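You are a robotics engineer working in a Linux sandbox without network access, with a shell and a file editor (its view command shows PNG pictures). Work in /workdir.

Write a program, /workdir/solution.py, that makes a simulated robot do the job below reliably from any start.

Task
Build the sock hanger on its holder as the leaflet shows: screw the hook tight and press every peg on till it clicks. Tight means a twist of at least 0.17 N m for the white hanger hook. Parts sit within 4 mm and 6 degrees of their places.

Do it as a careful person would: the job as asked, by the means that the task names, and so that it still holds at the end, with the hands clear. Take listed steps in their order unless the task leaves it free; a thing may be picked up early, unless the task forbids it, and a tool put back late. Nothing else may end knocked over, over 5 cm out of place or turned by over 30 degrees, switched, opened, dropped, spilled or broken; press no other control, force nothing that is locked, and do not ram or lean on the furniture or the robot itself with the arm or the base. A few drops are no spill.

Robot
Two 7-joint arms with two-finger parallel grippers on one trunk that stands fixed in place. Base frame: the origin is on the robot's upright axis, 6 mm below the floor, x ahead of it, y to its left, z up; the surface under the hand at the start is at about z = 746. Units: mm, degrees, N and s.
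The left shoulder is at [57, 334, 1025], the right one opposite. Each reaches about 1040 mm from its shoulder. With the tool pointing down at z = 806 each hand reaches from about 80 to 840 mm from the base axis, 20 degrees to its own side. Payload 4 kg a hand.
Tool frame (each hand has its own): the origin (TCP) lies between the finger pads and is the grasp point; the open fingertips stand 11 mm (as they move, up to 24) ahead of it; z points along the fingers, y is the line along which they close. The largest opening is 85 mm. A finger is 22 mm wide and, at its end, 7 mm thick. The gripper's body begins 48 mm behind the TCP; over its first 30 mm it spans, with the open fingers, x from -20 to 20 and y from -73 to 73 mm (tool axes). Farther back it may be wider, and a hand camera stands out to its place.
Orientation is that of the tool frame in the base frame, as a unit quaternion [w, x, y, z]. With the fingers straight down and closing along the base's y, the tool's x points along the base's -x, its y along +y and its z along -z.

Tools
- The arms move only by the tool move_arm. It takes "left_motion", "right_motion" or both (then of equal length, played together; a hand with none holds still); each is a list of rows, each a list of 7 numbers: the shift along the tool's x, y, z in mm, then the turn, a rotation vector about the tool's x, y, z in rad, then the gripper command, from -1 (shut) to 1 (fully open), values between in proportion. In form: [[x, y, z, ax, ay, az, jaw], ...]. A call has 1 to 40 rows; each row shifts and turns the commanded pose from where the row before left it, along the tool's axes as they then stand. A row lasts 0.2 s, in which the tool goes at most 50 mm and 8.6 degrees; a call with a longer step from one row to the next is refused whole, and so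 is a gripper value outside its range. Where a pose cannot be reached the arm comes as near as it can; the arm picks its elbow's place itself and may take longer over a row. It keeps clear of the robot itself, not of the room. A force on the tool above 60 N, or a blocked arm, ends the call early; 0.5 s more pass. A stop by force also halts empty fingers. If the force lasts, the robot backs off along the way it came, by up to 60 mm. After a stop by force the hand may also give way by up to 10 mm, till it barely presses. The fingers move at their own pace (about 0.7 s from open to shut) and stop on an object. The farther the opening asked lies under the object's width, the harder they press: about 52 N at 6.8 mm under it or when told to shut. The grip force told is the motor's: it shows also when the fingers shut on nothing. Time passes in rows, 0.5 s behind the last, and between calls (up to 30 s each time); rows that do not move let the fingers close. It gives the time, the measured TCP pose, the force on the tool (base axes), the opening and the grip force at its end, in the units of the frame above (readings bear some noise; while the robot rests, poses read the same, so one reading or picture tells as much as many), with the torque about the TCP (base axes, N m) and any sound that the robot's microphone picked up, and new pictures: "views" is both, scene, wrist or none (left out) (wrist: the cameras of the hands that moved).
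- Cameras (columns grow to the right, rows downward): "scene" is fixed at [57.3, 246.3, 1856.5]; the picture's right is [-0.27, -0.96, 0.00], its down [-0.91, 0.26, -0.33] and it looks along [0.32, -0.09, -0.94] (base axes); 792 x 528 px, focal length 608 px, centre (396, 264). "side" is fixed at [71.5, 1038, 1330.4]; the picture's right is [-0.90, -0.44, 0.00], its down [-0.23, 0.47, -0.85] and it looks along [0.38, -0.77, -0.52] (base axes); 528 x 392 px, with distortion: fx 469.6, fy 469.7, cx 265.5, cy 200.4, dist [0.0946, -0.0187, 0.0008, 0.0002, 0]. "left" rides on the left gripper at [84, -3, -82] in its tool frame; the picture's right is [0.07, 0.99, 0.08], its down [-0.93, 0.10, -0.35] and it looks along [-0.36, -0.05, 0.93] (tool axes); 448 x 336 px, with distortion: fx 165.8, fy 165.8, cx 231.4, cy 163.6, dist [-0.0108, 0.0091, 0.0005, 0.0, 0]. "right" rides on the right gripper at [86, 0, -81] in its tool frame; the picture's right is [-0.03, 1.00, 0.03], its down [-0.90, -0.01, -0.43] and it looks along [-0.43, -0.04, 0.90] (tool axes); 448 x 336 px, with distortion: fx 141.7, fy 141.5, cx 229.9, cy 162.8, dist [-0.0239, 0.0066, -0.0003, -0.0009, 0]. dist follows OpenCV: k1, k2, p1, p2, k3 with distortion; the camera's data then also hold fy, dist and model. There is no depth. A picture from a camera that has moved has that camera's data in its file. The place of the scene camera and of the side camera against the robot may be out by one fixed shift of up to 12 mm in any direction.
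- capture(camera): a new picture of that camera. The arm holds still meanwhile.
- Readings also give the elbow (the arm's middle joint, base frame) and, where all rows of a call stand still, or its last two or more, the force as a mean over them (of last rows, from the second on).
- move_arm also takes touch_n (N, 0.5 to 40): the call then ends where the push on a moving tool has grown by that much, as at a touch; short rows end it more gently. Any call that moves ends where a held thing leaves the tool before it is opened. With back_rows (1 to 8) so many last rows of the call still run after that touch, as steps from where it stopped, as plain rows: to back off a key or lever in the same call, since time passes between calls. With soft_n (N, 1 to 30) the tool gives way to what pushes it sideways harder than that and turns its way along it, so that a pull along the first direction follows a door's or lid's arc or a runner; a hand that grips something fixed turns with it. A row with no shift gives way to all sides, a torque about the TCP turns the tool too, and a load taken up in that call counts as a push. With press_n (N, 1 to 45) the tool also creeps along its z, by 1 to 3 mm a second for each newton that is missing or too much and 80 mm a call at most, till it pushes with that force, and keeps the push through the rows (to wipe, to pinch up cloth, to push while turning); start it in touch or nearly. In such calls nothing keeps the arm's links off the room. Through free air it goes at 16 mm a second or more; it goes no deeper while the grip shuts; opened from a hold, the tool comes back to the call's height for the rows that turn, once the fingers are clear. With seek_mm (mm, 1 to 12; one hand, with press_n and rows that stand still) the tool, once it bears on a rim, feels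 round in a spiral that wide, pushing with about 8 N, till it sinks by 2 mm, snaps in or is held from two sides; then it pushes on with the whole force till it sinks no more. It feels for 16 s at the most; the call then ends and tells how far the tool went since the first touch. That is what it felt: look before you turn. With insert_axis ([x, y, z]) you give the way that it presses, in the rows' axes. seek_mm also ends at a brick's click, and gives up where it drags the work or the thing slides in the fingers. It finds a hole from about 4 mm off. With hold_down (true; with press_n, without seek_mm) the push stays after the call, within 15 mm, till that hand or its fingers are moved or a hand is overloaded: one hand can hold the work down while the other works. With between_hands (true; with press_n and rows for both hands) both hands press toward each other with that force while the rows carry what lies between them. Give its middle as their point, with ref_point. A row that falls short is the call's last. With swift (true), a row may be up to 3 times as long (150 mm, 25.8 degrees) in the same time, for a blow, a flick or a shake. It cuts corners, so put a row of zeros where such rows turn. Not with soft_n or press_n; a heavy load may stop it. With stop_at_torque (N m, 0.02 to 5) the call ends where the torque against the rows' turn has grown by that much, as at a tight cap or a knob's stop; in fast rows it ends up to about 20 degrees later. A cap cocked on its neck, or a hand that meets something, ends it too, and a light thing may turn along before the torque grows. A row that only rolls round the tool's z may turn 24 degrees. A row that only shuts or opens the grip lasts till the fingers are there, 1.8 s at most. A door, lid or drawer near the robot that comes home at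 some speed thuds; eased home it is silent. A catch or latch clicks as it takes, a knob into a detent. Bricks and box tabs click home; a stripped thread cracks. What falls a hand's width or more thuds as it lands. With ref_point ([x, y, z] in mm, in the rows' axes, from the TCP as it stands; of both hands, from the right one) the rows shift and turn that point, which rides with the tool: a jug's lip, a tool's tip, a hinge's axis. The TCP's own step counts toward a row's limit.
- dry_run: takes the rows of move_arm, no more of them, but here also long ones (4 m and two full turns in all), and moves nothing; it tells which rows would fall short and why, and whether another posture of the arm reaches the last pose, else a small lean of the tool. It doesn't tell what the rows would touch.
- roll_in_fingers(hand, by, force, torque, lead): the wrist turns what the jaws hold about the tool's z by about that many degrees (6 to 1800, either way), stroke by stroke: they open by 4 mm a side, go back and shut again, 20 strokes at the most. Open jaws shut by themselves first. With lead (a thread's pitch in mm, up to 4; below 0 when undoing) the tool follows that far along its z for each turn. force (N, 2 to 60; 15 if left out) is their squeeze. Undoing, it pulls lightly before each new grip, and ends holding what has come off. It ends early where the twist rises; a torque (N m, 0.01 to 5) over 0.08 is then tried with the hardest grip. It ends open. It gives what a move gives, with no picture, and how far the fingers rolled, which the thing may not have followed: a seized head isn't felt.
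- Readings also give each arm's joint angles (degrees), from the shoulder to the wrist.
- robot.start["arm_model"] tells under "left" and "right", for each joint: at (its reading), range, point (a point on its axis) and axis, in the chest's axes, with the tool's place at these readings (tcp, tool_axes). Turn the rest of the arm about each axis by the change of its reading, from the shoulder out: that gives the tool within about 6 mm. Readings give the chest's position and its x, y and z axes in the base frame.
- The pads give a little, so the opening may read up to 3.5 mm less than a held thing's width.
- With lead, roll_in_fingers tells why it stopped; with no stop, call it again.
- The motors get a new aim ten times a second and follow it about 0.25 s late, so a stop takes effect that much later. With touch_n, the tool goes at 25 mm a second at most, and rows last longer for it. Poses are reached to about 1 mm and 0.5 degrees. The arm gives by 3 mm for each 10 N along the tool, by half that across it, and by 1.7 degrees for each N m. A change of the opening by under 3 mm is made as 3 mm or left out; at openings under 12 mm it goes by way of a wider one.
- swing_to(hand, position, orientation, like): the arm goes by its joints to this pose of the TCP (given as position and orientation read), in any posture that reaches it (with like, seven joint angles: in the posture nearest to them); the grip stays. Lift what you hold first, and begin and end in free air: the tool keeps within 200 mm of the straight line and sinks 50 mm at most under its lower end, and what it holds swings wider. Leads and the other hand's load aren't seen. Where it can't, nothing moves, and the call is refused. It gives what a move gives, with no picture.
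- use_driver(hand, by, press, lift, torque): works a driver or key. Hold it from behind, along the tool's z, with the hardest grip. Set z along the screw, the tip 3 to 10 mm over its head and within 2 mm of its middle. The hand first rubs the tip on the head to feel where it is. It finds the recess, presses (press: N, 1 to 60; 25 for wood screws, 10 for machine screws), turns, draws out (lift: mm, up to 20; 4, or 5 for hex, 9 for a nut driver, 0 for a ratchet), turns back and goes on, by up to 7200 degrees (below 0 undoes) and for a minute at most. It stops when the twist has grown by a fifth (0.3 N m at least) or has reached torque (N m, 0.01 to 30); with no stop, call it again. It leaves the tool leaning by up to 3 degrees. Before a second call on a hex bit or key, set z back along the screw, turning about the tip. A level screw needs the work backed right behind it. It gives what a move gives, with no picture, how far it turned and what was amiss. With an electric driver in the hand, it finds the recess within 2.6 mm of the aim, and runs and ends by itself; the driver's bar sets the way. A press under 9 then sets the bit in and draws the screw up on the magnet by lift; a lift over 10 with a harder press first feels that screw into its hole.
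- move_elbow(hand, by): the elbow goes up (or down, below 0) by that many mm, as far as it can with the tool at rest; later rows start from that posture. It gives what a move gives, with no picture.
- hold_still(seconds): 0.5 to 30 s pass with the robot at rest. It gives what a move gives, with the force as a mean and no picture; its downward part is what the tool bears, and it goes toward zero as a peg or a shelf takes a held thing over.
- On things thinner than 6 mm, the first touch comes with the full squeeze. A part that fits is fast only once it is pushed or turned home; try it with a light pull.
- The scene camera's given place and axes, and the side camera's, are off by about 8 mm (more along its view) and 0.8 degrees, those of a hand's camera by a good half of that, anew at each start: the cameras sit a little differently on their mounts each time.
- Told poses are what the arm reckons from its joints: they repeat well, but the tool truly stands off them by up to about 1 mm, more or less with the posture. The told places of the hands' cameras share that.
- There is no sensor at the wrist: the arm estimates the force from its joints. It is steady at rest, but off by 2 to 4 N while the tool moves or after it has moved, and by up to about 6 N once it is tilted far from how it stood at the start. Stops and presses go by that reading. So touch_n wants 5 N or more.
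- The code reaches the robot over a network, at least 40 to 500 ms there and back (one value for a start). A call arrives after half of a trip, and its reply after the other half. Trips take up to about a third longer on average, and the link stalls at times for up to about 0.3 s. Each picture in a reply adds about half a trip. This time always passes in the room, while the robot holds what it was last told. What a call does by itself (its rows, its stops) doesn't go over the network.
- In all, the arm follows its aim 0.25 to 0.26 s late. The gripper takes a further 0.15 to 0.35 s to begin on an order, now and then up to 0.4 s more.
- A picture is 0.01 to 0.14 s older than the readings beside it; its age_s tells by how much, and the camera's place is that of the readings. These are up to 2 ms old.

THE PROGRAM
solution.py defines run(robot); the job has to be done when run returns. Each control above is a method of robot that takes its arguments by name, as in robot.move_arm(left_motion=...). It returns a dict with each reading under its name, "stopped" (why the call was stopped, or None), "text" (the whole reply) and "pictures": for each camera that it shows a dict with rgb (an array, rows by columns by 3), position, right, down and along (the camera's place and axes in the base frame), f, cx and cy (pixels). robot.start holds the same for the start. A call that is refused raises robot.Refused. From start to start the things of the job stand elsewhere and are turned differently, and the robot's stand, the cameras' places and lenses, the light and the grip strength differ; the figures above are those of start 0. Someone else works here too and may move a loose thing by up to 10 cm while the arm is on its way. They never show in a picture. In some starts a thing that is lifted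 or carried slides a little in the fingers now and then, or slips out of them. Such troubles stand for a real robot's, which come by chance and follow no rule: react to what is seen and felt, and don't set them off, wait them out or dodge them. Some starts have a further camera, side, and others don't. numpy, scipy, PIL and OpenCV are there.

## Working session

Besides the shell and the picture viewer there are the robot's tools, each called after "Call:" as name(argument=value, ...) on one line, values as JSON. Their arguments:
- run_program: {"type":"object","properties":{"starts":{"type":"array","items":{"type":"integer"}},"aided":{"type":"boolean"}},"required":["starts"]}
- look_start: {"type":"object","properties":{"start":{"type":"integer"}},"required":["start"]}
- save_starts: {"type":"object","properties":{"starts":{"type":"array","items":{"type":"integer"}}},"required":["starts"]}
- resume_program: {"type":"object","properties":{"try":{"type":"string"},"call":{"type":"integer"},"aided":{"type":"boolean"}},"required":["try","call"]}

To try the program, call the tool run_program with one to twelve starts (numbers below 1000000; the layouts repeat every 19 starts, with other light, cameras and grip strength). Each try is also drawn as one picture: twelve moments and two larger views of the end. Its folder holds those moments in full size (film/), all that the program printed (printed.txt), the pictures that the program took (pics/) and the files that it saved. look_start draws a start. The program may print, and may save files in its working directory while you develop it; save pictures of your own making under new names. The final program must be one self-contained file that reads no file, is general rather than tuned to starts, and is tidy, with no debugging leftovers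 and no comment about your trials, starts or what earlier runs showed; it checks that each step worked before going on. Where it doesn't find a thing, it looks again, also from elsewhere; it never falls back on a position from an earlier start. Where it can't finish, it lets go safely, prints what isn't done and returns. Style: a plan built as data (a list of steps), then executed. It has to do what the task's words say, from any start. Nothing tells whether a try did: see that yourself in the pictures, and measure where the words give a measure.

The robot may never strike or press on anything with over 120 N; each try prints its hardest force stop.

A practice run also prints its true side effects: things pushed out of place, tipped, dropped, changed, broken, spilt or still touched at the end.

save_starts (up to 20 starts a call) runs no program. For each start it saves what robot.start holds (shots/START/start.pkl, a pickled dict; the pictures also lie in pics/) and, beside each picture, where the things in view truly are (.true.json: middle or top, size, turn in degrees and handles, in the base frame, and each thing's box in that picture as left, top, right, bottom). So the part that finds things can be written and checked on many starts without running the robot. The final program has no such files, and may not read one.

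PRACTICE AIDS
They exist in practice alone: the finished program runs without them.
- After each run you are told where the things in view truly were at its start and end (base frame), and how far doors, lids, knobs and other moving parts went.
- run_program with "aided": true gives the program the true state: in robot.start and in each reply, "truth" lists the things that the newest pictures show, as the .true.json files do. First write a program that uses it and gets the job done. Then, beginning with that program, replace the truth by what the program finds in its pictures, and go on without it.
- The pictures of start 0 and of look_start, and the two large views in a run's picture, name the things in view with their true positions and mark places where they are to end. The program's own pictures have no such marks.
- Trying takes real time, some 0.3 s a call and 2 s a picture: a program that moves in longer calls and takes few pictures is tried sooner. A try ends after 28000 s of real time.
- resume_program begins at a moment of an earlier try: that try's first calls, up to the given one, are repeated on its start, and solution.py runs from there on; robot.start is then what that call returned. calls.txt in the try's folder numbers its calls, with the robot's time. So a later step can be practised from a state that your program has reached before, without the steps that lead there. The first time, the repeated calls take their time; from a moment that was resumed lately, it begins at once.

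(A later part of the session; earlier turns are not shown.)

```bash
cd /workdir && cat src/85_work.py
```

```text
# ---------------------------------------------------------------- taking, fitting, pressing and screwing

ABOVE = {"arm": 30.0, "hook": 15.0, "peg": 14.0}
ENTERED = {"arm": 2.0, "hook": 4.0, "peg": 5.0}
TAPS = circle(1.7, 0, 6)[[0, 3, 1, 4, 2, 5]]
SLIDING = [1.5, 1.5, 0.2, 0.3, 2, 0.5]
STEADYING, NOT_TIPPING, PRESSING = 10.0, 16.0, 48.0
TWIST, PITCH = 0.27, 3.0


class Fitter:
    """The hands' work on one part at a time. `latest` is the carry last begun, and `way_back` undoes it."""

    def __init__(self, planner):
        self.planner, self.mover, self.rig, self.bench = planner, planner.mover, planner.mover.rig, planner.bench
        self.latest = self.way_back = None

    def hover(self, carry):
        """Go to just above a grasp; gives the picture from there."""
        self.latest, tool = carry, carry.thing.pose @ carry.grasp.pose
        self.rig.grip(carry.hand, carry.grasp.opening)
        self.mover.approach(carry.hand, shift(z=HOVER) @ tool, tool)
        return self.rig.capture(carry.hand)

    def confirm(self, thing, shot):
        """Measure a loose thing in a close picture."""
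        bench, before, count = self.bench, thing.pose, len(self.bench.things)
        views = bench.views([shot], thing)
        sureness = rating(thing, views, LYING, [6, 4, 2.5, 1.5])
        swapped = Thing(thing.name, thing.shape, thing.colour, upright(thing.middle, 180) @ shift(*-thing.middle) @ thing.pose)
        if thing.name == "arm" and (other := rating(swapped, views, LYING, [6, 4, 2.5, 1.5])) > sureness:
            thing.pose, sureness = swapped.pose, other
        changed = max(apart(before, thing.pose)) > 6
        if sureness < (0.8 if changed else 0.45):
            bench.forget(thing)
        bench.forget_moved(shot, thing)
        if changed or len(bench.things) < count:
            raise Trouble(f"the {thing.name} or a thing near it is not where it was seen")

    def holds(self, carry):
        return abs(self.rig.gap(carry.hand) - carry.grasp.width) < 2.5

    def seize(self, carry):
        """Go down to a grasp and shut the fingers; gives the tool's pose."""
        rig, hand, tool = self.rig, carry.hand, carry.thing.pose @ carry.grasp.pose
        self.mover.line(hand, shift(z=HOVER - 12) @ tool, tool, step=5, rest=1, touch_n=9)
        rig.grip(hand, SHUT)
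        if not self.holds(carry):
            raise Trouble(f"the fingers shut to {rig.gap(hand):.1f} mm, which is not the {carry.thing.name}'s width")
        return tool

    def pick(self, carry):
        """Take a part from where it lies, or out of the other hand."""
        rig, mover, (thing, _, hand, grasp), giver = self.rig, self.mover, carry, OTHER[carry.hand]
        self.confirm(thing, self.hover(carry))
        tool, self.way_back = self.seize(carry), carry._replace(seat=self.bench.spot(thing.pose))
        mover.loads[hand] = thing, inverse(rig.pose(hand)) @ thing.pose
        if mover.loads.pop(giver, None):
            self.way_back = self.planner.clearing(thing, hand, grasp, self.bench.spots(thing))[1]
            rig.grip(giver, rig.gap(giver) + 2 * PLAY)
            mover.line(giver, rig.aim[giver] @ shift(z=-HOVER), step=12)
        self.lift(carry, tool)

    def lift(self, carry, tool):
        """Lift a gripped part with a light pull at most.

        A peg on a pin is first turned straight, lest a wing hook under the arm; if it still holds fast, it is home.
        """
        rig, (thing, _, hand, _) = self.rig, carry
        if pin := self.bench.pin_under(thing):
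            tool = self.tool_for(hand, frame(thing.pose[:3, 3], pin.pose[:3, :3]))
            rig.move(hand, [tool], step=2, angle=4, touch_n=10)
        if not rig.move(hand, [shift(z=LIFT[thing.name]) @ tool], step=5, touch_n=10):
            return
        if rig.gap(hand) < 2:
            raise Trouble(f"the {thing.name} has left the fingers")
        rig.move(hand, [tool], step=5)
        self.way_back = None
        if pin:
            thing.seat, pin.clicked = pin, True
        else:
            self.bench.forget(thing)
        raise Trouble(f"the {thing.name} holds fast")

    def follow(self, hand, way):
        """Go along a narrow way till something is touched; tells at which of its poses the hand is."""
        self.rig.move(hand, way, step=8, rest=2, touch_n=11)
        return np.argmin([apart(self.rig.pose(hand), pose)[0] for pose in way])

    def draw_out(self, carry):
        """Reach into a tight place and bring a part out; if something is in the way, come out empty."""
        rig, (thing, _, hand, grasp), (way_in, way_out) = self.rig, carry, carry.grasp.ways
        rig.grip(hand, grasp.opening)
        self.mover.approach(hand, way_in[0], way_in[-1], way_out[-1])
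        rest = way_in[self.follow(hand, way_in)::-1]
        if apart(rig.pose(hand), way_in[-1])[0] < 4:
            rig.grip(hand, SHUT)
            rest = way_out[self.follow(hand, way_out):]
            if len(rest) == 1 and rig.gap(hand) > 2:
                self.mover.loads[hand] = thing, inverse(grasp.pose)
                self.way_back = self.planner.clearing(thing, hand, grasp, self.bench.spots(thing))[1]
                return
            rig.grip(hand, grasp.opening)
        rig.move(hand, rest, step=8)
        self.bench.forget(thing)
        raise Trouble(f"the {thing.name} did not come out")

    def shove(self, thing):
        """Push a part out of a tight place with a borrowed peg."""
        rig, (carry, way) = self.rig, self.planner.shove(thing)
        self.pick(carry)
        self.mover.approach(carry.hand, way[0], *way[-2:])
        rig.move(carry.hand, way[self.follow(carry.hand, way)::-1], step=8)
        self.bench.forget(thing)
        self.lay_down(carry)

    def load_pose(self, hand):
        return self.rig.pose(hand) @ self.mover.loads[hand][1]

    def tool_for(self, hand, pose):
        """The tool's pose that puts its load at a pose."""
        return pose @ inverse(self.mover.loads[hand][1])

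    def sight_load(self, hand, doubt=False):
        """See how the part sits in the fingers; if it seems to have slid, the other hand looks too. Gives the picture."""
        rig, bench, (thing, held) = self.rig, self.bench, self.mover.loads[hand]
        if rig.gap(hand) < 2:
            raise Trouble(f"the {thing.name} has left the fingers")
        shot = rig.capture(hand)
        thing.pose, pads = shot.tool @ held, shot.tool @ shift(z=17)
        pose, share = refine(thing, bench.views([shot], thing), SLIDING, [8, 5, 3, 2, 1.5], pads)
        doubt = doubt or share < 0.4 or max(apart(pose, thing.pose)) > 1.8
        if doubt and (sides := self.side_views(OTHER[hand], thing, pads[:3, 1])):
            thing.pose, _ = refine(thing, bench.views(sides, thing), [4, 0.5, 4, 0.5, 5, 0.5], [9, 6, 4, 2.5], pads)
            pose, share = refine(thing, bench.views(sides + [shot], thing), [1.5, 1, 1.5, 0.5, 2, 0.5], [3, 2, 1.5], pads)
            self.mover.park(OTHER[hand])
        else:
            pose = between(thing.pose, pose, 0.6)
        if share > 0.3:
            self.mover.loads[hand] = thing, inverse(shot.tool) @ pose
        return shot

    def side_views(self, hand, thing, axis, count=2):
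        """Pictures of a thing from the side, as nearly along an axis as the hand gets."""
        home, shots = unit((self.rig.arms[hand].shoulder - thing.middle) * [1, 1, 0]), []
        self.rig.grip(hand, OPEN)
        for way in sorted(circle(1, 0, 24 // count), key=lambda way: -abs(way @ axis) - way @ home)[:6]:
            if len(shots) < count:
                shots += self.mover.look(hand, thing.middle, 240, wrap(heading(way) - heading(home)), 55 * way)
        return shots

    def sight(self, thing, shots):
        """Where the hub or a fitted arm lies as these pictures have it, or None if they don't show it."""
        bench = self.bench

        def features(shot, pose):
            if thing is bench.hub:
                return [hub_edges(shot, pose, bench.kit)]
            return [(*outline(shot, placed(pose, thing.shape.solids)), thing.colour)]

        pose, spreads, reaches = thing.pose, [1, 1, 1], [5, 3, 2, 1.5]
        if thing.name == "arm":
            pose, spreads, reaches = bench.swivel(0, 0, bench.skew(thing)) @ thing.seat.pose, [1, 1, 2], [9] + reaches
        values, share = adjust(features, lambda values: bench.swivel(*values) @ pose, spreads, bench.views(shots, thing), reaches)
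        if share < 0.45:
            return None
        if thing.name == "arm":
            bench.displace(thing, bench.swivel(*values) @ pose @ inverse(thing.pose))
        return bench.swivel(*values) @ pose

    def sight_seat(self, seat, shot):
        pose = self.sight(seat.parent, [shot])
        return seat.pose if pose is None else pose @ seat.offset

    def bring(self, carry):
        """Take the part to just over its seat; a peg's body has to pass beside the arm."""
        mover, hand, name, seat = self.mover, carry.hand, carry.thing.name, carry.seat.pose
        mover.approach(hand, *strokes(name, self.tool_for(hand, seat)))
        if name == "peg":
            if abs(carry.grasp.pose[1, 1]) < 0.5:
                self.sight_load(hand)
            mover.line(hand, *(self.tool_for(hand, seat @ shift(0, -5, rise)) for rise in (90, 24)), step=12)
        mover.line(hand, self.tool_for(hand, shift(z=ABOVE[name]) @ seat), step=10, rest=2)

    def lower(self, carry, seat):
        """Let the part down into its seat, feeling for it if need be; tells whether it has gone in.

        A pin is felt for by taps round it, since rubbing on it would drag the arm off its post.
        """
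        rig, hand, name = self.rig, carry.hand, carry.thing.name
        idle, gap, on_pin = rig.force(hand)[2], rig.gap(hand), carry.seat.parent.name == "arm"

        def rise():
            return (self.load_pose(hand) - seat)[2, 3]

        def is_short():
            return rise() > ENTERED[name] and not rig.clicked() and rig.gap(hand) > max(gap - 2.5, 2)

        def descend(aim, top):
            rig.move(hand, [self.tool_for(hand, shift(z=z) @ aim) for z in (top, -5)], step=2, touch_n=6)

        descend(seat, max(rise(), ABOVE[name]) - 2)
        for tap in TAPS:
            if on_pin and is_short():
                rig.shift(hand, 5 * Z)
                descend(seat @ shift(*tap), rise())
        if is_short() and not on_pin:
            rig.stay(hand, 5, press_n=10, seek_mm=4, insert_axis=(-rig.aim[hand][2, :3]).tolist())
        entered = rig.clicked() or -3.5 < rise() < ENTERED[name]
        for _ in range(4):
            if (excess := rig.force(hand)[2] - idle) > 3.5:
                rig.shift(hand, excess / 3 * Z)
        return entered

    def press(self, hand, most):
        """Push down bit by bit, yielding sideways, till it clicks or takes `most` newtons; gives the shift that ends the push."""
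        rig = self.rig
        start, idle, sent = rig.pose(hand), rig.force(hand), np.zeros(3)
        for _ in range(30):
            force, moved = rig.force(hand) - idle, (rig.pose(hand) - start)[:3, 3]
            if rig.clicked() or force[2] + 4 > most or moved[2] < -3:
                break
            step = np.r_[force[:2] / 3 - moved[:2] / 2, -2]
            sent += step
            if rig.shift(hand, step):
                return np.zeros(3)
        return moved - sent

    def straighten(self, hand, seat):
        """With a peg on its pin: set it straight, and by it the arm over its post."""
        arm, held = seat.parent, self.load_pose(hand)
        meant = arm.seat.pose @ seat.offset
        pose = meant @ shift(*apply(inverse(meant), held[:3, 3]) * [1, 0, 1])
        if max(apart(pose, held)) > 1.5:
            self.rig.move(hand, [self.tool_for(hand, pose)], step=1.5, angle=1.5, touch_n=10)
            self.bench.displace(arm, arm.seat.pose @ inverse(arm.pose))

    def poke(self, pegs):
        """Set a free hand's shut fingers on the cap of one of these fitted pegs; gives that hand."""
        carry = self.planner.hold(pegs, POKES)
        self.check(carry.thing, self.hover(carry))
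        hand, tool = carry.hand, carry.thing.pose @ carry.grasp.pose
        self.mover.line(hand, shift(z=12) @ tool, step=10, rest=1)
        self.mover.leaning.add(hand)
        self.rig.move(hand, [shift(z=-7) @ tool], step=2, touch_n=6)
        if abs((self.rig.pose(hand) - tool)[2, 3] - 0.5) > 5:
            raise Trouble("the fingers did not meet the peg's cap at its height")
        return hand

    def press_on(self, hand, seat):
        """Press a peg till it clicks. Where that would tip the hanger, the other hand holds its far side down."""
        rig, tips = self.rig, self.bench.overhangs(seat)
        rig.shift(hand, self.press(hand, NOT_TIPPING if tips else PRESSING))
        if tips and not rig.clicked():
            helper = self.poke([peg for peg in self.bench.named("peg")
                                if peg.seat and peg.seat.clicked and peg.pose[:3, 0] @ seat.pose[:3, 0] < 0])
            release = self.press(helper, STEADYING)
            rig.shift(hand, self.press(hand, PRESSING))
            rig.shift(helper, release)
            self.let_go(helper)

    def place(self, carry):
        """Put the part that the hand holds into its seat."""
        rig, (thing, seat, hand, _) = self.rig, carry
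        self.bring(carry)
        over = rig.aim[hand]
        rig.sounds.clear()
        for doubt in (False, True, False):
            entered = self.lower(carry, self.sight_seat(seat, self.sight_load(hand, doubt)))
            if not self.holds(carry):
                self.way_back = None
                self.bench.forget(thing)
                raise Trouble(f"the {thing.name} has slipped from the fingers at its seat")
            if entered:
                break
            self.mover.line(hand, shift(z=(over - rig.aim[hand])[2, 3]) @ rig.aim[hand], over, step=4, rest=2)
        else:
            raise Trouble(f"the {thing.name} does not go in")
        thing.pose, self.way_back = self.load_pose(hand), None
        if thing.name == "peg" and not rig.clicked():
            self.straighten(hand, seat)
            self.press_on(hand, seat)
        thing.seat, seat.clicked = seat, rig.clicked()
        self.let_go(hand)
        self.check(thing, rig.capture(hand))

    def lay_down(self, carry):
        """Put the part that the hand holds down on a spot, to be looked for there."""
        rig, (thing, spot, hand, _) = self.rig, carry
        self.mover.approach(hand, *strokes(thing.name, self.tool_for(hand, spot.pose)))
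        rig.sounds.clear()
        self.lower(carry, spot.pose)
        thing.pose, self.way_back = self.load_pose(hand), None
        self.let_go(hand)
        self.bench.forget(thing)

    def hold_out(self, carry):
        """Hold a part upright in the air, and see with the other hand how it sits in the fingers."""
        bench, (thing, spot, hand, _) = self.bench, carry
        tool = self.tool_for(hand, spot.pose)
        self.mover.approach(hand, tool, tool @ shift(z=-HOVER))
        thing.pose = self.load_pose(hand)
        views = bench.views(self.side_views(OTHER[hand], thing, Z, 3), thing)
        poses = [thing.pose] + poses_along(thing.shape, apply(thing.pose, thing.shape.bulk))
        tried = [Thing(thing.name, thing.shape, thing.colour, pose) for pose in poses]
        ratings = [rating(other, views, ANYHOW, [8, 6, 4, 3, 2, 1.5]) for other in tried]
        if max(ratings) < 0.5:
            raise Trouble(f"the {thing.name} is not seen in the fingers")
        thing.pose = tried[np.argmax(ratings)].pose
        self.mover.loads[hand] = thing, inverse(self.rig.pose(hand)) @ thing.pose

    def carry_out(self, carry):
        if not carry.hand:
            self.shove(carry.thing)
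            return
        (self.draw_out if carry.grasp.ways else self.pick)(carry)
        if carry.seat.parent is not self.bench.stand:
            self.place(carry)
        elif carry.seat.pose[2, 3] > self.bench.hub.pose[2, 3] + AMPLE:
            self.hold_out(carry)
        else:
            self.lay_down(carry)

    def let_go(self, hand):
        rig = self.rig
        self.mover.loads.pop(hand, None)
        self.mover.leaning.discard(hand)
        if rig.opening[hand] == SHUT and rig.gap(hand) > 2:
            rig.grip(hand, min(rig.gap(hand) + PLAY, OPEN))
        rig.move(hand, [shift(z=rise) @ rig.aim[hand] for rise in (4, 12, HOVER)], step=15, rest=2)

    def check(self, thing, shot):
        """See that a part sits in its seat; a click is proof enough."""
        seat = thing.seat
        if thing.name == "peg":
            self.sight(seat.parent, [shot])
        if not seat.clicked:
            if rating(thing, self.bench.views([shot], thing), [1, 1, 1, 1, 1, 2], [5, 3, 2, 1.5]) < 0.45:
                self.bench.forget(thing)
                raise Trouble(f"the {thing.name} is not seen in its seat")
            if not thing.sits_in(seat):
                self.bench.forget(thing)
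                raise Trouble("the {} seems {:.1f} mm and {:.0f} degrees off its seat".format(thing.name, *apart(thing.pose, seat.pose)))
        if thing.name != "hook":
            thing.pose = seat.pose

    def press_home(self, peg):
        """Press a peg that sits loose on its pin with shut fingers."""
        self.rig.sounds.clear()
        hand = self.poke([peg])
        self.press_on(hand, peg.seat)
        peg.seat.clicked = self.rig.clicked()
        self.let_go(hand)
        if not peg.seat.clicked:
            peg.seat = None
            raise Trouble("the peg does not click")

    def square(self, arm):
        """Take hold of a fitted arm, turn the hanger back by it, and set it over its post."""
        bench, carry = self.bench, self.planner.hold([arm], grasps(self.bench.kit, "arm"))
        self.sight(arm, [self.hover(carry)])
        tool, common = self.seize(carry), np.median([bench.skew(other) for other in bench.named("arm")])
        beyond, back = (bench.swivel(0, 0, -bench.skew(arm) - extra) for extra in (common, 0))
        lifted = [shift(z=1.5) @ pose for pose in (tool, beyond @ tool, back @ tool)]
        self.rig.move(carry.hand, lifted + [back @ tool], step=1.5, rest=1, touch_n=12)
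        bench.displace(arm, back)
        self.let_go(carry.hand)

    def screw(self, hook):
        """Turn the hook home stroke by stroke, slowly toward the end, so that the hub does not turn along."""
        rig, mover, size = self.rig, self.mover, self.bench.kit.scale
        top = shift(z=(Kit.RING_HEIGHT + Kit.RING_RADIUS) * size + 11) @ FINGERS_DOWN
        hub = self.bench.hub.pose[:3, 3]

        def height():
            return max(hook.pose[2, 3] - hub[2], 0)

        def tool(angle, rise=0.0):
            return upright(hub + (height() + rise) * Z, angle) @ top

        def ease(hand):
            """The cost of a hand's work, and the tool's yaw at which its wrist is not rolled."""
            level = heading(hub - rig.arms[hand].shoulder)
            return mover.best(hand, [tool(level, 35), tool(level)])[1] + 0.4 * (hand in mover.parked), level, hand

        _, level, hand = min(map(ease, HANDS))
        rig.grip(hand, 30)
        firm, limit = 0, TWIST + 0.05
        for _ in range(10):
            yaw = level + 35 + wrap(heading(hook.pose[:3, 0]) - level - 35, 180)
            mover.approach(hand, tool(yaw, 35), tool(yaw))
            mover.line(hand, tool(yaw), step=5, rest=1, touch_n=9)
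            for _ in range(20):
                turned, twist = self.twist(hand, yaw - level + 90, limit, height() > 4.5 * size)
                yaw, hook.pose = yaw - turned, hook.pose @ upright(-turned / 360 * PITCH * Z, -turned)
                firm = (firm if turned < 12 else 0) + (twist > TWIST)
                limit = min(limit + 0.04 * (turned < 12 and twist <= TWIST), 2 * TWIST)
                if firm == 2 or yaw < level - 85:
                    break
            mover.line(hand, tool(yaw, 35))
            if firm == 2:
                break
        if firm < 2 or height() > 3.5:
            raise Trouble("the hook does not come down tight")
        hook.pose[2, 3] = hub[2]

    def twist(self, hand, angle, limit, briskly):
        """Grip the hook, turn it and let go; tells how far it went and the twist that was let off at the end."""
        rig = self.rig
        rig.grip(hand, SHUT)
        if abs(rig.gap(hand) - 2 * Kit.WIRE * self.bench.kit.scale) > 2.5:
            raise Trouble("the fingers did not find the hook")
        start, angle = rig.pose(hand), angle if briskly else min(angle, 36)
        path = [rig.aim[hand] @ upright(part / 360 * PITCH * Z, part) for part in (angle / 3, 2 * angle / 3, angle)]
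        rig.move(hand, path, angle=6 if briskly else 1, stop_at_torque=float(max(limit, 0.4 * briskly)))
        rig.stay(hand, 3)
        turned, twist = (heading((inverse(start) @ rig.pose(hand))[:3, 0]) + 20) % 360 - 20, rig.twist(hand)
        rig.grip(hand, 30)
        rig.stay(hand, 3)
        return turned, twist - rig.twist(hand)
```

```bash
cd /workdir && cat src/90_job.py; cat dev/rec.py; cat dev/res.py; cat tmp/x2.py
```

```text
# ---------------------------------------------------------------- the job

class Job:
    """The steps of the work. Each may be called again after trouble."""

    def __init__(self, robot):
        self.rig = Rig(robot)
        self.shots = [self.rig.shot(camera, picture) for camera, picture in robot.start["pictures"].items()]
        self.bench = self.mover = self.planner = self.fitter = self.colours = None
        self.holders, self.attempt = [], 0

    def find_holder(self):
        rig = self.rig
        if self.attempt:
            for hand in HANDS:
                aside = upright([330 + 60 * self.attempt, 330 * SIDE[hand], NOMINAL_TABLE + 420], 0) @ FINGERS_DOWN
                rig.swing(hand, aside, rig.arms[hand].best([aside])[0])
            self.shots = [rig.capture(shot.name) for shot in self.shots]
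        self.bench = Bench(shift(*spot_holder(self.shots)), 1.0, self.shots)
        unknown = Shape([box(-280, 300, -600, 600, 0, 5)], grain=20)
        self.bench.things.append(Thing("all that may stand about", unknown, "white", self.bench.hub.pose))
        self.mover, self.shots = Mover(rig, self.bench), []

    def survey(self, hand):
        """Look at the leaflet, at the holder from all sides, which also trues the camera, and at the hand's side of the table."""
        rig, bench, look = self.rig, self.bench, self.mover.look
        hub, side, way = bench.hub.pose[:3, 3], SIDE[hand], -np.copysign(1, rig.joints(hand)[6])
        home = heading(rig.arms[hand].shoulder - hub) + 12 * self.attempt
        shots = look(hand, apply(bench.face, [-40 * side, 140, 0]), 290, 150 * way, -35 * bench.leaflet.pose[:3, 0])
        round_hub = [shot for roll, bearing, lean in [(135, 70, 22), (45, 25, 22), (-45, -25, 22), (-135, -70, 22), (-70, 0, 0)]
                     for shot in look(hand, hub, 220, roll * way, lean * turn((home + bearing) * Z)[:3, 0])]
        pose, scale, fix, share = measure_holder(round_hub, hub)
        if share < 0.75:
            raise Trouble("the holder's outline does not fit the pictures")
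        rig.fix[hand], bench.hub.pose = fix, pose
        self.holders.append((pose, scale))
        for shot in shots + round_hub:
            shot.pose = shot.told @ fix
        self.shots += shots + round_hub + self.look_over(hand)

    def look_over(self, hand):
        places = [(-60, 230), (150, 230), (150, 430), (-60, 430)]
        return [shot for x, y in places for shot in
                self.mover.look(hand, self.bench.hub.pose[:3, 3] + [x, SIDE[hand] * y, -80], 330, 50 * wrap(self.attempt, 3))]

    def read_leaflet(self):
        if self.attempt:
            self.shots += self.mover.look(HANDS[self.attempt % 2], apply(self.bench.face, [0, 100, 0]), 230, 90,
                                          -35 * self.bench.leaflet.pose[:3, 0])
        poses, scales = zip(*self.holders)
        self.bench = Bench(between(poses[0], poses[-1], 0.5), np.mean(scales), self.shots)
        self.colours = peg_colours(self.shots, self.bench.face)
        self.bench.take_stock(self.shots)
        self.bench.leads += self.bench.traces(self.shots)
        self.mover.bench = self.bench
        self.planner = Planner(self.mover)
        self.fitter = Fitter(self.planner)

    def inspect(self, place):
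        """Search close pictures of a place from all sides."""
        shots = []
        for hand in sorted(HANDS, key=lambda hand: -SIDE[hand] * place[1]):
            if len(shots) < 3:
                self.rig.grip(hand, OPEN)
                home = heading(self.rig.arms[hand].shoulder - place)
                for bearing in np.r_[-115, -40, 40, 115] + 15 * wrap(self.attempt, 3):
                    shots += self.mover.look(hand, place, 240, bearing, 38 * turn((home + bearing) * Z)[:3, 0])
        if shots:
            self.bench.search_round(place, shots)

    def follow_leads(self):
        leads, self.bench.leads, done = self.bench.leads, [], []
        for lead in leads:
            if self.bench.missing() and all(np.linalg.norm(lead - other) > 90 for other in done):
                self.inspect(lead)
                done.append(lead)

    def find_parts(self):
        """Look for what is missing: where it was lost, then all over the table, then wherever its colour shows."""
        bench, shots = self.bench, []
        self.follow_leads()
        for hand in sorted(HANDS, key=self.mover.parked.__contains__):
            if bench.missing():
                self.rig.grip(hand, OPEN)
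                shots += self.look_over(hand)
                if shots:
                    bench.take_stock(shots)
        if shots:
            bench.leads += bench.traces(shots)
            self.follow_leads()
        if bench.missing():
            raise Trouble("not found: " + ", ".join(f"{count} {name}" for name, _, count in bench.missing()))

    def fit(self, name, colour, count):
        """Carry parts of a kind to their seats till `count` of them are there."""
        for _ in range(8):
            self.find_parts()
            things = self.bench.named(name, colour)
            loose = [thing for thing in things if not thing.seat]
            if len(things) - len(loose) >= count:
                return
            self.fitter.carry_out(self.planner.choose(loose, self.bench.free_seats(colour)))
        raise Trouble(f"the {name} does not get to its seat")

    def screw_hook(self):
        if self.attempt:
            for hook in self.bench.named("hook"):
                self.bench.forget(hook)
        self.fit("hook", "plastic", 1)
        self.fitter.screw(*self.bench.named("hook"))

    def square_hanger(self):
        """Screwing and pressing turn the hanger a little on its holder: set the arms back over the posts."""
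        bench, arms = self.bench, self.bench.named("arm")
        for _ in range(4):
            hand = min(HANDS, key=self.mover.parked.__contains__) if self.attempt < 2 else HANDS[self.attempt % 2]
            self.rig.grip(hand, OPEN)
            shots = [shot for roll in (60, -60) for shot in self.mover.look(hand, bench.hub.pose[:3, 3], 270, roll + 15 * self.attempt)]
            if not shots or sum(self.fitter.sight(arm, shots) is None for arm in arms) > 2:
                raise Trouble("the arms are not seen in their places")
            worst = max(arms, key=lambda arm: abs(bench.skew(arm)))
            if abs(bench.skew(worst)) < 1.8 + 0.8 * self.attempt:
                return
            self.fitter.square(worst)

    def fit_peg(self, pin, count):
        bench, colour = self.bench, self.colours[pin]
        bench.seats.setdefault(colour, [Seat(arm, bench.kit.peg_seat(pin)) for arm in bench.named("arm")])
        self.fit("peg", colour, count)
        for peg in bench.named("peg", colour):
            if peg.seat and not peg.seat.clicked:
                self.fitter.press_home(peg)

    def withdraw(self):
        for hand in HANDS if self.mover else ():
            self.mover.park(hand)

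    def recover(self):
        """After trouble: put back what is still held, and bring the hands clear, the one that presses harder first."""
        rig, mover, fitter = self.rig, self.mover, self.fitter
        if not fitter:
            return
        if fitter.latest:
            self.planner.blame(fitter.latest)
        if back := fitter.way_back:
            back.thing.pose, up = fitter.load_pose(back.hand), shift(z=LIFT[back.thing.name]) @ rig.aim[back.hand]
            if rig.gap(back.hand) > 2 and not rig.move(back.hand, [up], step=5, touch_n=14):
                fitter.lay_down(back)
            else:
                fitter.way_back = None
                self.bench.forget(back.thing)
        for hand in sorted(set(HANDS) - mover.parked, key=lambda hand: -rig.force(hand)[2]):
            fitter.let_go(hand)

    def set_down(self):
        """Lower what could not be put back onto whatever is below it."""
        for hand in list(self.mover.loads) if self.mover else ():
            self.rig.move(hand, [shift(z=-400) @ self.rig.aim[hand]], step=5, touch_n=6)
            self.fitter.let_go(hand)


Step = namedtuple("Step", "what do arguments", defaults=[()])
ATTEMPTS = 8

PLAN = [
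    Step("find the holder", Job.find_holder),
    *(Step(f"look round with the {hand} hand", Job.survey, (hand,)) for hand in HANDS),
    Step("read the leaflet", Job.read_leaflet),
    Step("find all parts", Job.find_parts),
    *(Step(f"fit arm {count}", Job.fit, ("arm", "teal", count)) for count in range(1, 7)),
    Step("set the hook on the hub", Job.fit, ("hook", "plastic", 1)),
    Step("screw the hook tight", Job.screw_hook),
    Step("square the hanger for the inner pegs", Job.square_hanger),
    *(Step(f"press on inner peg {count}", Job.fit_peg, (0, count)) for count in range(1, 7)),
    Step("square the hanger for the outer pegs", Job.square_hanger),
    *(Step(f"press on outer peg {count}", Job.fit_peg, (1, count)) for count in range(1, 7)),
    Step("leave the hanger square on its holder", Job.square_hanger),
    Step("take the hands away", Job.withdraw),
]
GIVING_UP = [Job.recover, Job.set_down, Job.withdraw]


def run(robot):
    job = Job(robot)
    for number, step in enumerate(PLAN):
        for job.attempt in range(ATTEMPTS):
            try:
                if job.attempt:
                    job.recover()
                step.do(job, *step.arguments)
                break
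            except (Trouble, robot.Refused) as trouble:
                print(f"Could not {step.what} yet: {trouble}")
        else:
            for action in GIVING_UP:
                with suppress(Trouble, robot.Refused):
                    action(job)
            print("Not done: " + "; ".join(step.what for step in PLAN[number:]))
            return
    print("The hanger is built.")


import pickle, sys, time, traceback
_out=sys.stdout
sys.stdout=open('out.txt','w',buffering=1)
LOG=[]; TRUTH=[]
def r1(v): return np.round(v,1).tolist()
def six(a,b): d=inverse(a)@b; return r1(np.r_[d[:3,3],turn_of(d)])
_note=Rig._note; NC=[0]
def note_(self,r): NC[0]+=1; _note(self,r)
Rig._note=note_
def capture_(self,camera):
    NC[0]+=1; r=self.robot.capture(camera=camera); TRUTH[:]=r.get('truth') or []
    return self.shot(camera,r['pictures'][camera])
Rig.capture=capture_
def terr(th):
    c=[t for t in TRUTH if th.name in t['name']]
    if not c: return ''
    t=min(c,key=lambda t:np.linalg.norm(t['centre']-th.middle)); return f"true{r1(th.pose[:3,:3].T@(t['centre']-th.middle))} {wrap(t['yaw']-heading(th.pose[:3,0])):.0f} t{t.get('tilt','')}"
_shot=Rig.shot
def shot_(self,camera,picture):
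    J=getattr(self,'job',None)
    c=dict(picture); c.update(hand=camera,tag=sys._getframe(2).f_code.co_name,fix=self.fix[camera],truth=list(TRUTH),read={k:v for k,v in self.now.items() if k not in('pictures','text')})
    if J and J.fitter: c.update(things=[(t.name,t.colour,t.pose,t.seat is not None) for t in J.bench.things],scale=J.bench.kit.scale,loads={h:(J.bench.things.index(l[0]),l[1]) for h,l in J.mover.loads.items() if l[0] in J.bench.things})
    with open('log.pks','ab') as f: pickle.dump(c,f)
    print(f'  pic {len(LOG)} {c["tag"]}'); LOG.append(0)
    return _shot(self,camera,picture)
Rig.shot=shot_
_swing=Rig.swing
def swing_(self,hand,pose,q,*a):
    q0=self.joints(hand); t0=self.now['clock']; r=_swing(self,hand,pose,q,*a); L=self.now
    print(f'  {t0:.0f}-{L["clock"]:.0f} swing{a or ""} {hand[0]} {np.round(pose[:3,3]).astype(int)} by {np.abs(q-q0).max():.0f} dq {np.abs(q-self.joints(hand)).max():.0f} err {apart(self.pose(hand),pose)[0]:.1f} gap {self.gap(hand)}',np.round(q).astype(int).tolist(),r or '',*[l for l in L['text'].split('\n') if l.startswith('heard')]); return r
Rig.swing=swing_
_move=Rig.move
def move_(self,hand,poses,*a,**k):
    r=_move(self,hand,poses,*a,**k); L=self.now
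    print(f'  {L["clock"]:.0f} move {hand[0]} {np.round(poses[-1][:3,3]).astype(int)} err {r1(self.pose(hand)[:3,3]-poses[-1][:3,3])} {apart(self.pose(hand),poses[-1])[1]:.1f} F{L[hand+"_ft_force"]} Tz {L[hand+"_ft_torque"][2]} gap {self.gap(hand)}',*[f'{x}={y}' for x,y in k.items() if x not in('step','rest','angle','insert_axis')],(r or '')[:44],*[l for l in L['text'].split('\n') if l.startswith('heard')]); return r
Rig.move=move_
_adjust=adjust; ADJ=[]
def adjust(*a,**k):
    v,q=_adjust(*a,**k); ADJ.append((v,q)); return v,q
def watch(cls,name,tell):
    f=getattr(cls,name)
    def g(self,*a,**k):
        ADJ.clear(); r=None
        try:
            r=f(self,*a,**k); return r
        finally:
            try: print(' >',name,tell(self,r,*a),*[f'{r1(v)} q{q:.2f}' for v,q in ADJ[:3] if name not in('take_stock','choose','search_round')])
            except Exception as e: print(' >',name,'?',repr(e))
    setattr(cls,name,g)
watch(Fitter,'confirm',lambda s,r,t,h:terr(t))
watch(Fitter,'sight_load',lambda s,r,h,*a:(setattr(s.mover.loads[h][0],'pose',r.tool@s.mover.loads[h][1]),terr(s.mover.loads[h][0]))[1])
watch(Fitter,'sight',lambda s,r,t,shots:f'skew {s.bench.skew(t):.1f} {terr(t)}' if t.name=='arm' else '')
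watch(Fitter,'lower',lambda s,r,c,seat:f'{r} {six(seat,s.load_pose(c.hand))}')
watch(Fitter,'check',lambda s,r,t,shots:f'{terr(t)}')
watch(Fitter,'press',lambda s,r,h,most:f'{most} {s.rig.clicked()} {r1(r)}')
def tell(r): return 'SHOVE' if not r.hand else f'{r.hand} at {r1(r.thing.middle)} to {r1(r.seat.pose[:3,3])} {r.seat.parent.name} tilt {angle_between((r.seat.pose@r.grasp.pose)[:3,2],-Z):.0f} w {r.grasp.width:.0f}'
watch(Planner,'choose',lambda s,r,*a:tell(r))
watch(Planner,'hold',lambda s,r,*a:tell(r))
watch(Fitter,'twist',lambda s,r,*a:f'{r[0]:.0f} {r[1]:.2f}')
watch(Bench,'search_round',lambda s,r,*a:f'{r1(a[0])} {s.missing()} {s.things[-1].name} {terr(s.things[-1])} {s.things[-1].seat is not None}')
watch(Bench,'take_stock',lambda s,r,*a:s.missing())
_init=Job.__init__
def init_(self,robot): _init(self,robot); self.rig.job=self; globals()['JOB']=self
Job.__init__=init_
def _step(s):
    def do(job,*a): print('STEP',s.what,job.attempt,f'cpu {time.process_time():.0f} call {NC[0]}'); return getattr(Job,s.do.__name__)(job,*a)
    return s._replace(do=do)
PLAN=[_step(s) for s in PLAN]
_run=run
def run(robot):
    try: _run(robot)
    except Exception: print('CRASH',traceback.format_exc()[-900:].replace('\n',' | '))
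    for l in open('out.txt'):
        if l[:4] in('Coul','Not ','CRAS','The '): _out.write(l[:900 if l[1]=='R' else 130].rstrip()+'\n')
# res.py run 'step text' [extra.py] : builds solution.py that resumes at the beginning of that step; prints the call number
exec(open('/workdir/dev/vis.py').read())
import re,base64,os
run,what=sys.argv[1:3]; txt=open(f'/workdir/runs/{run}/out.txt').read(); head=txt[:txt.index('STEP '+what)]
npic=len(re.findall(r'^  pic ',head,re.M)); t=int(re.findall(r'^  (?:\d+-)?(\d+) ',head,re.M)[-1])
calls=[l.split() for l in open(f'/workdir/runs/{run}/calls.txt')]
n=[int(c[0]) for c in calls if c[3]!='capture' and abs(float(c[1])-t)<=.51][0]
m=re.search(r'call (\d+)',txt[len(head):].split('\n')[0])
if m: n=int(m[1])
elif n<len(calls) and calls[n][3]=='capture': n+=1
rig,S,b,mv=state(run,min(npic,len(records(run))-1))
st=dict(scale=b.kit.scale,things=[(t.name,t.colour,t.pose,bool(t.seat)) for t in b.things],leaf=b.leaflet.shape.solids,face=b.face,fix=rig.fix,mounts={h:[rig.mount(h)] for h in HANDS},
  colours=peg_colours([s for s in S if s.tag=='look' and 'things' not in s.rec],b.face),used=[t.middle for t in bench_at([s for s in S if 'things' in s.rec][0]).things[3:]])
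stub=f'''
import base64
ST=pickle.loads(base64.b64decode({base64.b64encode(pickle.dumps(st))!r}))
def init2(self,robot):
    init_(self,robot); rig=self.rig; rig.fix=ST['fix']; rig.mounts=ST['mounts']; self.colours=ST['colours']
    rig.opening={{h:rig.gap(h) for h in HANDS}}
    globals()['find_leaflet']=lambda *a:(Thing('leaflet',Shape(ST['leaf'],1,10),'white',ST['things'][2][2]),ST['face'])
    b=self.bench=Bench(ST['things'][0][2],ST['scale'],[]); b.used=ST['used']
    for kind in ('rack','arm','hook','peg'):
        if kind=='peg' and all(a.seat for a in b.named('arm')):
            for pin,c in enumerate(self.colours): b.seats[c]=[Seat(a,b.kit.peg_seat(pin)) for a in b.named('arm')]
        for n,c,p,s in ST['things'][3:]:
            if n==kind:
                t=Thing(n,getattr(b.kit,n),c,p); b.things.append(t)
                if s: t.seat=min(b.free_seats(c),key=lambda s:sum(apart(s.pose,p))); t.seat.clicked=n=='peg'
    m=self.mover=Mover(rig,b); self.planner=Planner(m); self.fitter=Fitter(self.planner)
    m.parked={{h for h in HANDS if apart(rig.pose(h),m.parking[h][0])[0]<30}}
Job.__init__=init2
PLAN=PLAN[[s.what for s in PLAN].index({what!r}):]
'''
open('/workdir/tmp/stub.py','w').write(stub+(open(sys.argv[3]).read() if len(sys.argv)>3 else ''))
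os.system('sh /workdir/b.sh tmp/stub.py'); print('call',n,calls[n-1])
_place=Fitter.place; RNG=np.random.default_rng(SEED if 'SEED' in globals() else 1)
def place_(self,c):
    if JOB.attempt: return _place(self,c)
    rig,h=self.rig,c.hand; goal=strokes(c.thing.name,self.tool_for(h,c.seat.pose))[0]
    for _ in range(9):
        u=RNG.uniform(0,1.15); p=between(rig.aim[h],goal,min(u,1)); p[2,3]=goal[2,3] if u>1 else max(p[2,3],self.bench.table+RNG.uniform(200,330))
        if self.mover.space(c.thing).room(c.thing.shape,p@self.mover.loads[h][1])>15 and self.mover.best(h,[p])[1]<3: break
    self.mover.approach(h,p); rig.grip(h,45); rig.stay(h,6); rig.grip(h,SHUT); rig.capture(h)
    raise Trouble(f'FORCED DROP {u:.2f}')
Fitter.place=place_
```

```bash
cd /workdir && export OMP_NUM_THREADS=1 && python dev/res.py 029_start50 'press on inner peg 5'; cat lq.sh; cat sm.py; cat tmp/j4.py
```

```text
call 449 ['449', '1141.9', 's', 'capture']
# lq.sh run from to : compact log between two patterns, look swings left out
awk "/$2/,/$3/" /workdir/runs/$1/out.txt | python -c "
import sys,re
L=sys.stdin.read().split('\n'); o=[]
for l in L:
    if 'gap 85' in l and 'stopped' not in l: continue
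    if l.startswith('  pic'):
        o[-1]+=' #'+l.split()[1]; continue
    l=re.sub(r' Tz \S+| by \d+ dq \d( err \S+)|; the commanded.*| \(\w+ hand\)|cpu \d+ ','',l)
    if 'touch' not in l and 'stopped' not in l: l=re.sub(r' err \[.*?\] \S+| \[(-?\d+, ){6}-?\d+\]','',l)
    o.append(re.sub(' +',' ',l).replace(', ',',')[:150])
print('\n'.join(o))"
# sm.py runglob : compact per-step summary
import sys,re,glob
pat=sys.argv[2] if len(sys.argv)>2 else ''
for d in sorted(glob.glob(f'/workdir/runs/{sys.argv[1]}')):
    print('==',d.split('/')[-1]); t=open(d+'/out.txt').read()
    for b in t.split('STEP ')[1:]:
        h=b.split('\n')[0].split(' cpu')[0]
        if not re.search(pat,h): continue
        ts=re.findall(r'^  (\d+)',b,re.M); o=[h.replace('press on ','').replace(' peg','').replace(' the','')[:22],f'{int(ts[-1])-int(ts[0])}s' if ts else '']; pre=None
        for l in b.split('\n'):
            if '> choose' in l and 'tilt' in l: o.append(l.split()[2][0]+l.split('tilt ')[1].replace(' w ','w')+'SPOT'*('holder' in l))
            if '> hold' in l and 'tilt' in l: o.append('HOLD '+l.split()[2][0]+l.split('tilt ')[1].split()[0])
            if '> sight skew' in l: o.append(l.split()[3])
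            if 'square' in h and l.endswith('hover'): o.append('|GRIP')
            if 'square' in h and l.endswith('look') and o[-1]!='|': o.append('|')
            elif 'square' not in h and l.endswith('look'): o.append('L')
            if 'seek_mm' in l: o.append('SEEK')
            if '> twist' in l and int(l.split()[2])<30: o.append('/'.join(l.split()[2:4]))
            if 'snap' in l: o.append(f'snap'+('@touch' if 'touch_n' in l else pre))
            if '> press' in l and 'False' in l: o.append('upto'+pre)
            if '> lower' in l and '[' in l:
                v=eval(l[l.index('['):]); o.append(l[9:10]+f'{v[2]}'+(str(v).replace(',','') if max(map(abs,v[:2]+v[3:]))>1.5 else ''))
            if l.startswith('Could'): o.append('!!'+l.split('yet:')[1][:60])
            if m:=re.search(r'F(\[.*?\])',l): pre=str([round(x) for x in eval(m[1])]).replace(',','')
        print(*o)
# offline: dropped parts on the holder's base
exec(open('dev/vis.py').read())
from lay import start
LL={**pickle.load(open('tmp/lay0.pkl','rb')),**pickle.load(open('tmp/lay1.pkl','rb'))}
def scene(s,npegs):
    L=LL[s]; r=_R(); r.start=start(s); rig=Rig(r)
    globals()['find_leaflet']=lambda *a:(Thing('leaflet',Shape(L['card'][0],1,10),'white',L['card'][1]),None)
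    b=Bench(L['hub'],L['sc'],[]); k=b.kit
    b.used=[p[:3,3] for p in L['arms']+L['pegs']]
    b.things+=[Thing('peg',k.peg,'pink',p) for p in L['pegs'][npegs+1:]]
    arms=[Thing('arm',k.arm,'teal',b.hub.pose@k.arm_seat(i)) for i in range(6)]; b.things+=arms
    seats=[Seat(a,k.peg_seat(pin)) for pin in (0,1) for a in arms]
    b.things+=[Thing('peg',k.peg,'pink',s.pose) for s in seats[:npegs]]
    return L,b,Planner(Mover(rig,b)),seats[npegs:(npegs//6+1)*6]
def tell(P,t,seats):
    t0=time.time()
    try:
        c=P.choose([t],seats)
        if not c.hand:
            c,w=P.shove(t); d=(w[-1]-w[-2])[:3,3]; t.pose=shift(*unit(d)*(SHOVE-6))@t.pose
            return f'shove {c.hand[0]} tilt {angle_between(w[0][:3,2],-Z):.0f} along {wrap(heading(d)-t.heading,180):.0f} way {len(w)} r {np.linalg.norm((t.middle-P.bench.hub.pose[:3,3])[:2]):.0f} {time.time()-t0:.0f}s; '+tell(P,t,seats)
        w=c.grasp.ways
        return f'{c.hand[0]} '+(f'snatch {len(w[0])} {len(w[1])} tilt {angle_between(w[0][0][:3,2],-Z):.0f} askew {apart(t.pose@c.grasp.pose,w[0][-1])[1]:.0f} to {c.seat.pose[:3,3].round()}' if w else c.seat.parent.name)+f' {time.time()-t0:.0f}s'
    except Trouble as e:
        return 'FAIL'
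IMS=[]
if __name__=='__main__':
    rng=np.random.default_rng(int(sys.argv[1]))
    if sys.argv[1]=='0':
        L,b,P,_=scene(17,0); h=Thing('hook',b.kit.hook,'plastic',L['hook']); b.things.append(h); print('hook17',tell(P,h,b.seats['plastic']))
    for n in range(int(sys.argv[2])):
        s=rng.integers(19); npegs=rng.integers(12); L,b,P,seats=scene(s,npegs); k=b.kit
        b.things.append(Thing('hook',k.hook,'plastic',b.hub.pose@turn(rng.uniform(0,360)*Z)))
        while True:
            r=rng.uniform(25,80); rest=k.peg.rests[rng.integers(len(k.peg.rests))]
            if abs(rest[2,2])>.5: continue
            p=b.hub.pose@turn(rng.uniform(0,360)*Z)@upright((r,0,k.BASE_TOP*k.scale),rng.uniform(0,360))@shift(*-apply(rest,k.peg.middle)[:2])@rest
            if P.mover.space().room(k.peg,shift(z=2)@p)>0.5: break
        t=Thing('peg',k.peg,'pink',p); b.things.append(t)
        print(s,npegs,f'r {r:.0f}',tell(P,t,seats),flush=True)
```

Call:
resume_program(try="029_start50", call=449, aided=true)

```text
start 50: the program ran to its end; ended at 2202 s after 549 calls; force stops 0; side effects: none; picture: runs/030_start50/film.png
truly, at the start (base frame, mm): teal hanger arm middle [377.0, 243.0, 740.0], turned -9.0 degrees; teal hanger arm middle [389.0, 303.0, 740.0], turned -12.0 degrees; teal hanger arm middle [347.0, 382.0, 740.0], turned 16.0 degrees; teal hanger arm middle [590.0, 260.0, 740.0], turned -166.0 degrees; teal hanger arm middle [591.0, 323.0, 740.0], turned -1.0 degrees; teal hanger arm middle [605.0, 181.0, 740.0], turned -19.0 degrees; white hanger hook middle [615.0, -150.0, 760.0], turned -111.0 degrees; pink sock peg middle [458.0, 522.0, 774.0], turned 139.0 degrees; pink sock peg middle [472.0, -254.0, 774.0], turned -62.0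 degrees; pink sock peg middle [449.0, -212.0, 774.0], turned -63.0 degrees; pink sock peg middle [407.0, -235.0, 774.0], turned -63.0 degrees; pink sock peg middle [416.0, 621.0, 774.0], turned 139.0 degrees; pink sock peg middle [421.0, 553.0, 774.0], turned 139.0 degrees; yellow sock peg middle [452.0, 590.0, 774.0], turned 141.0 degrees; yellow sock peg middle [426.0, -170.0, 774.0], turned -62.0 degrees; yellow sock peg middle [384.0, 585.0, 774.0], turned 141.0 degrees
truly, at the end (base frame, mm): teal hanger arm middle [473.0, 145.0, 826.0], turned 96.0 degrees; teal hanger arm middle [552.0, 37.0, 826.0], turned -23.0 degrees; teal hanger arm middle [544.0, 113.0, 826.0], turned 35.0 degrees; teal hanger arm middle [410.0, 99.0, 826.0], turned 156.0 degrees; teal hanger arm middle [418.0, 22.0, 826.0], turned -144.0 degrees; teal hanger arm middle [490.0, -10.0, 826.0], turned -83.0 degrees; white hanger hook middle [481.0, 68.0, 887.0], turned 135.0 degrees; pink sock peg middle [477.0, 155.0, 801.0], turned 96.0 degrees; pink sock peg middle [403.0, 107.0, 801.0], turned 157.0 degrees; pink sock peg middle [560.0, 29.0, 801.0], turned -23.0 degrees; pink sock peg middle [487.0, -20.0, 801.0], turned -83.0 degrees; pink sock peg middle [408.0, 19.0, 801.0], turned -143.0 degrees; pink sock peg middle [555.0, 115.0, 801.0], turned 36.0 degrees; yellow sock peg middle [598.0, 12.0, 801.0], turned -25.0 degrees; yellow sock peg middle [374.0, -5.0, 801.0], turned -144.0 degrees; yellow sock peg middle [364.0, 124.0, 801.0], turned 157.0 degrees
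Could not press on inner peg 5 yet: the right hand was stopped: stopped in row 7 (right hand): the held thing left the tool; the c
Could not press on outer peg 3 yet: the left hand was stopped: stopped (left hand): the held thing left the tool; the commanded po
The hanger is built.
```

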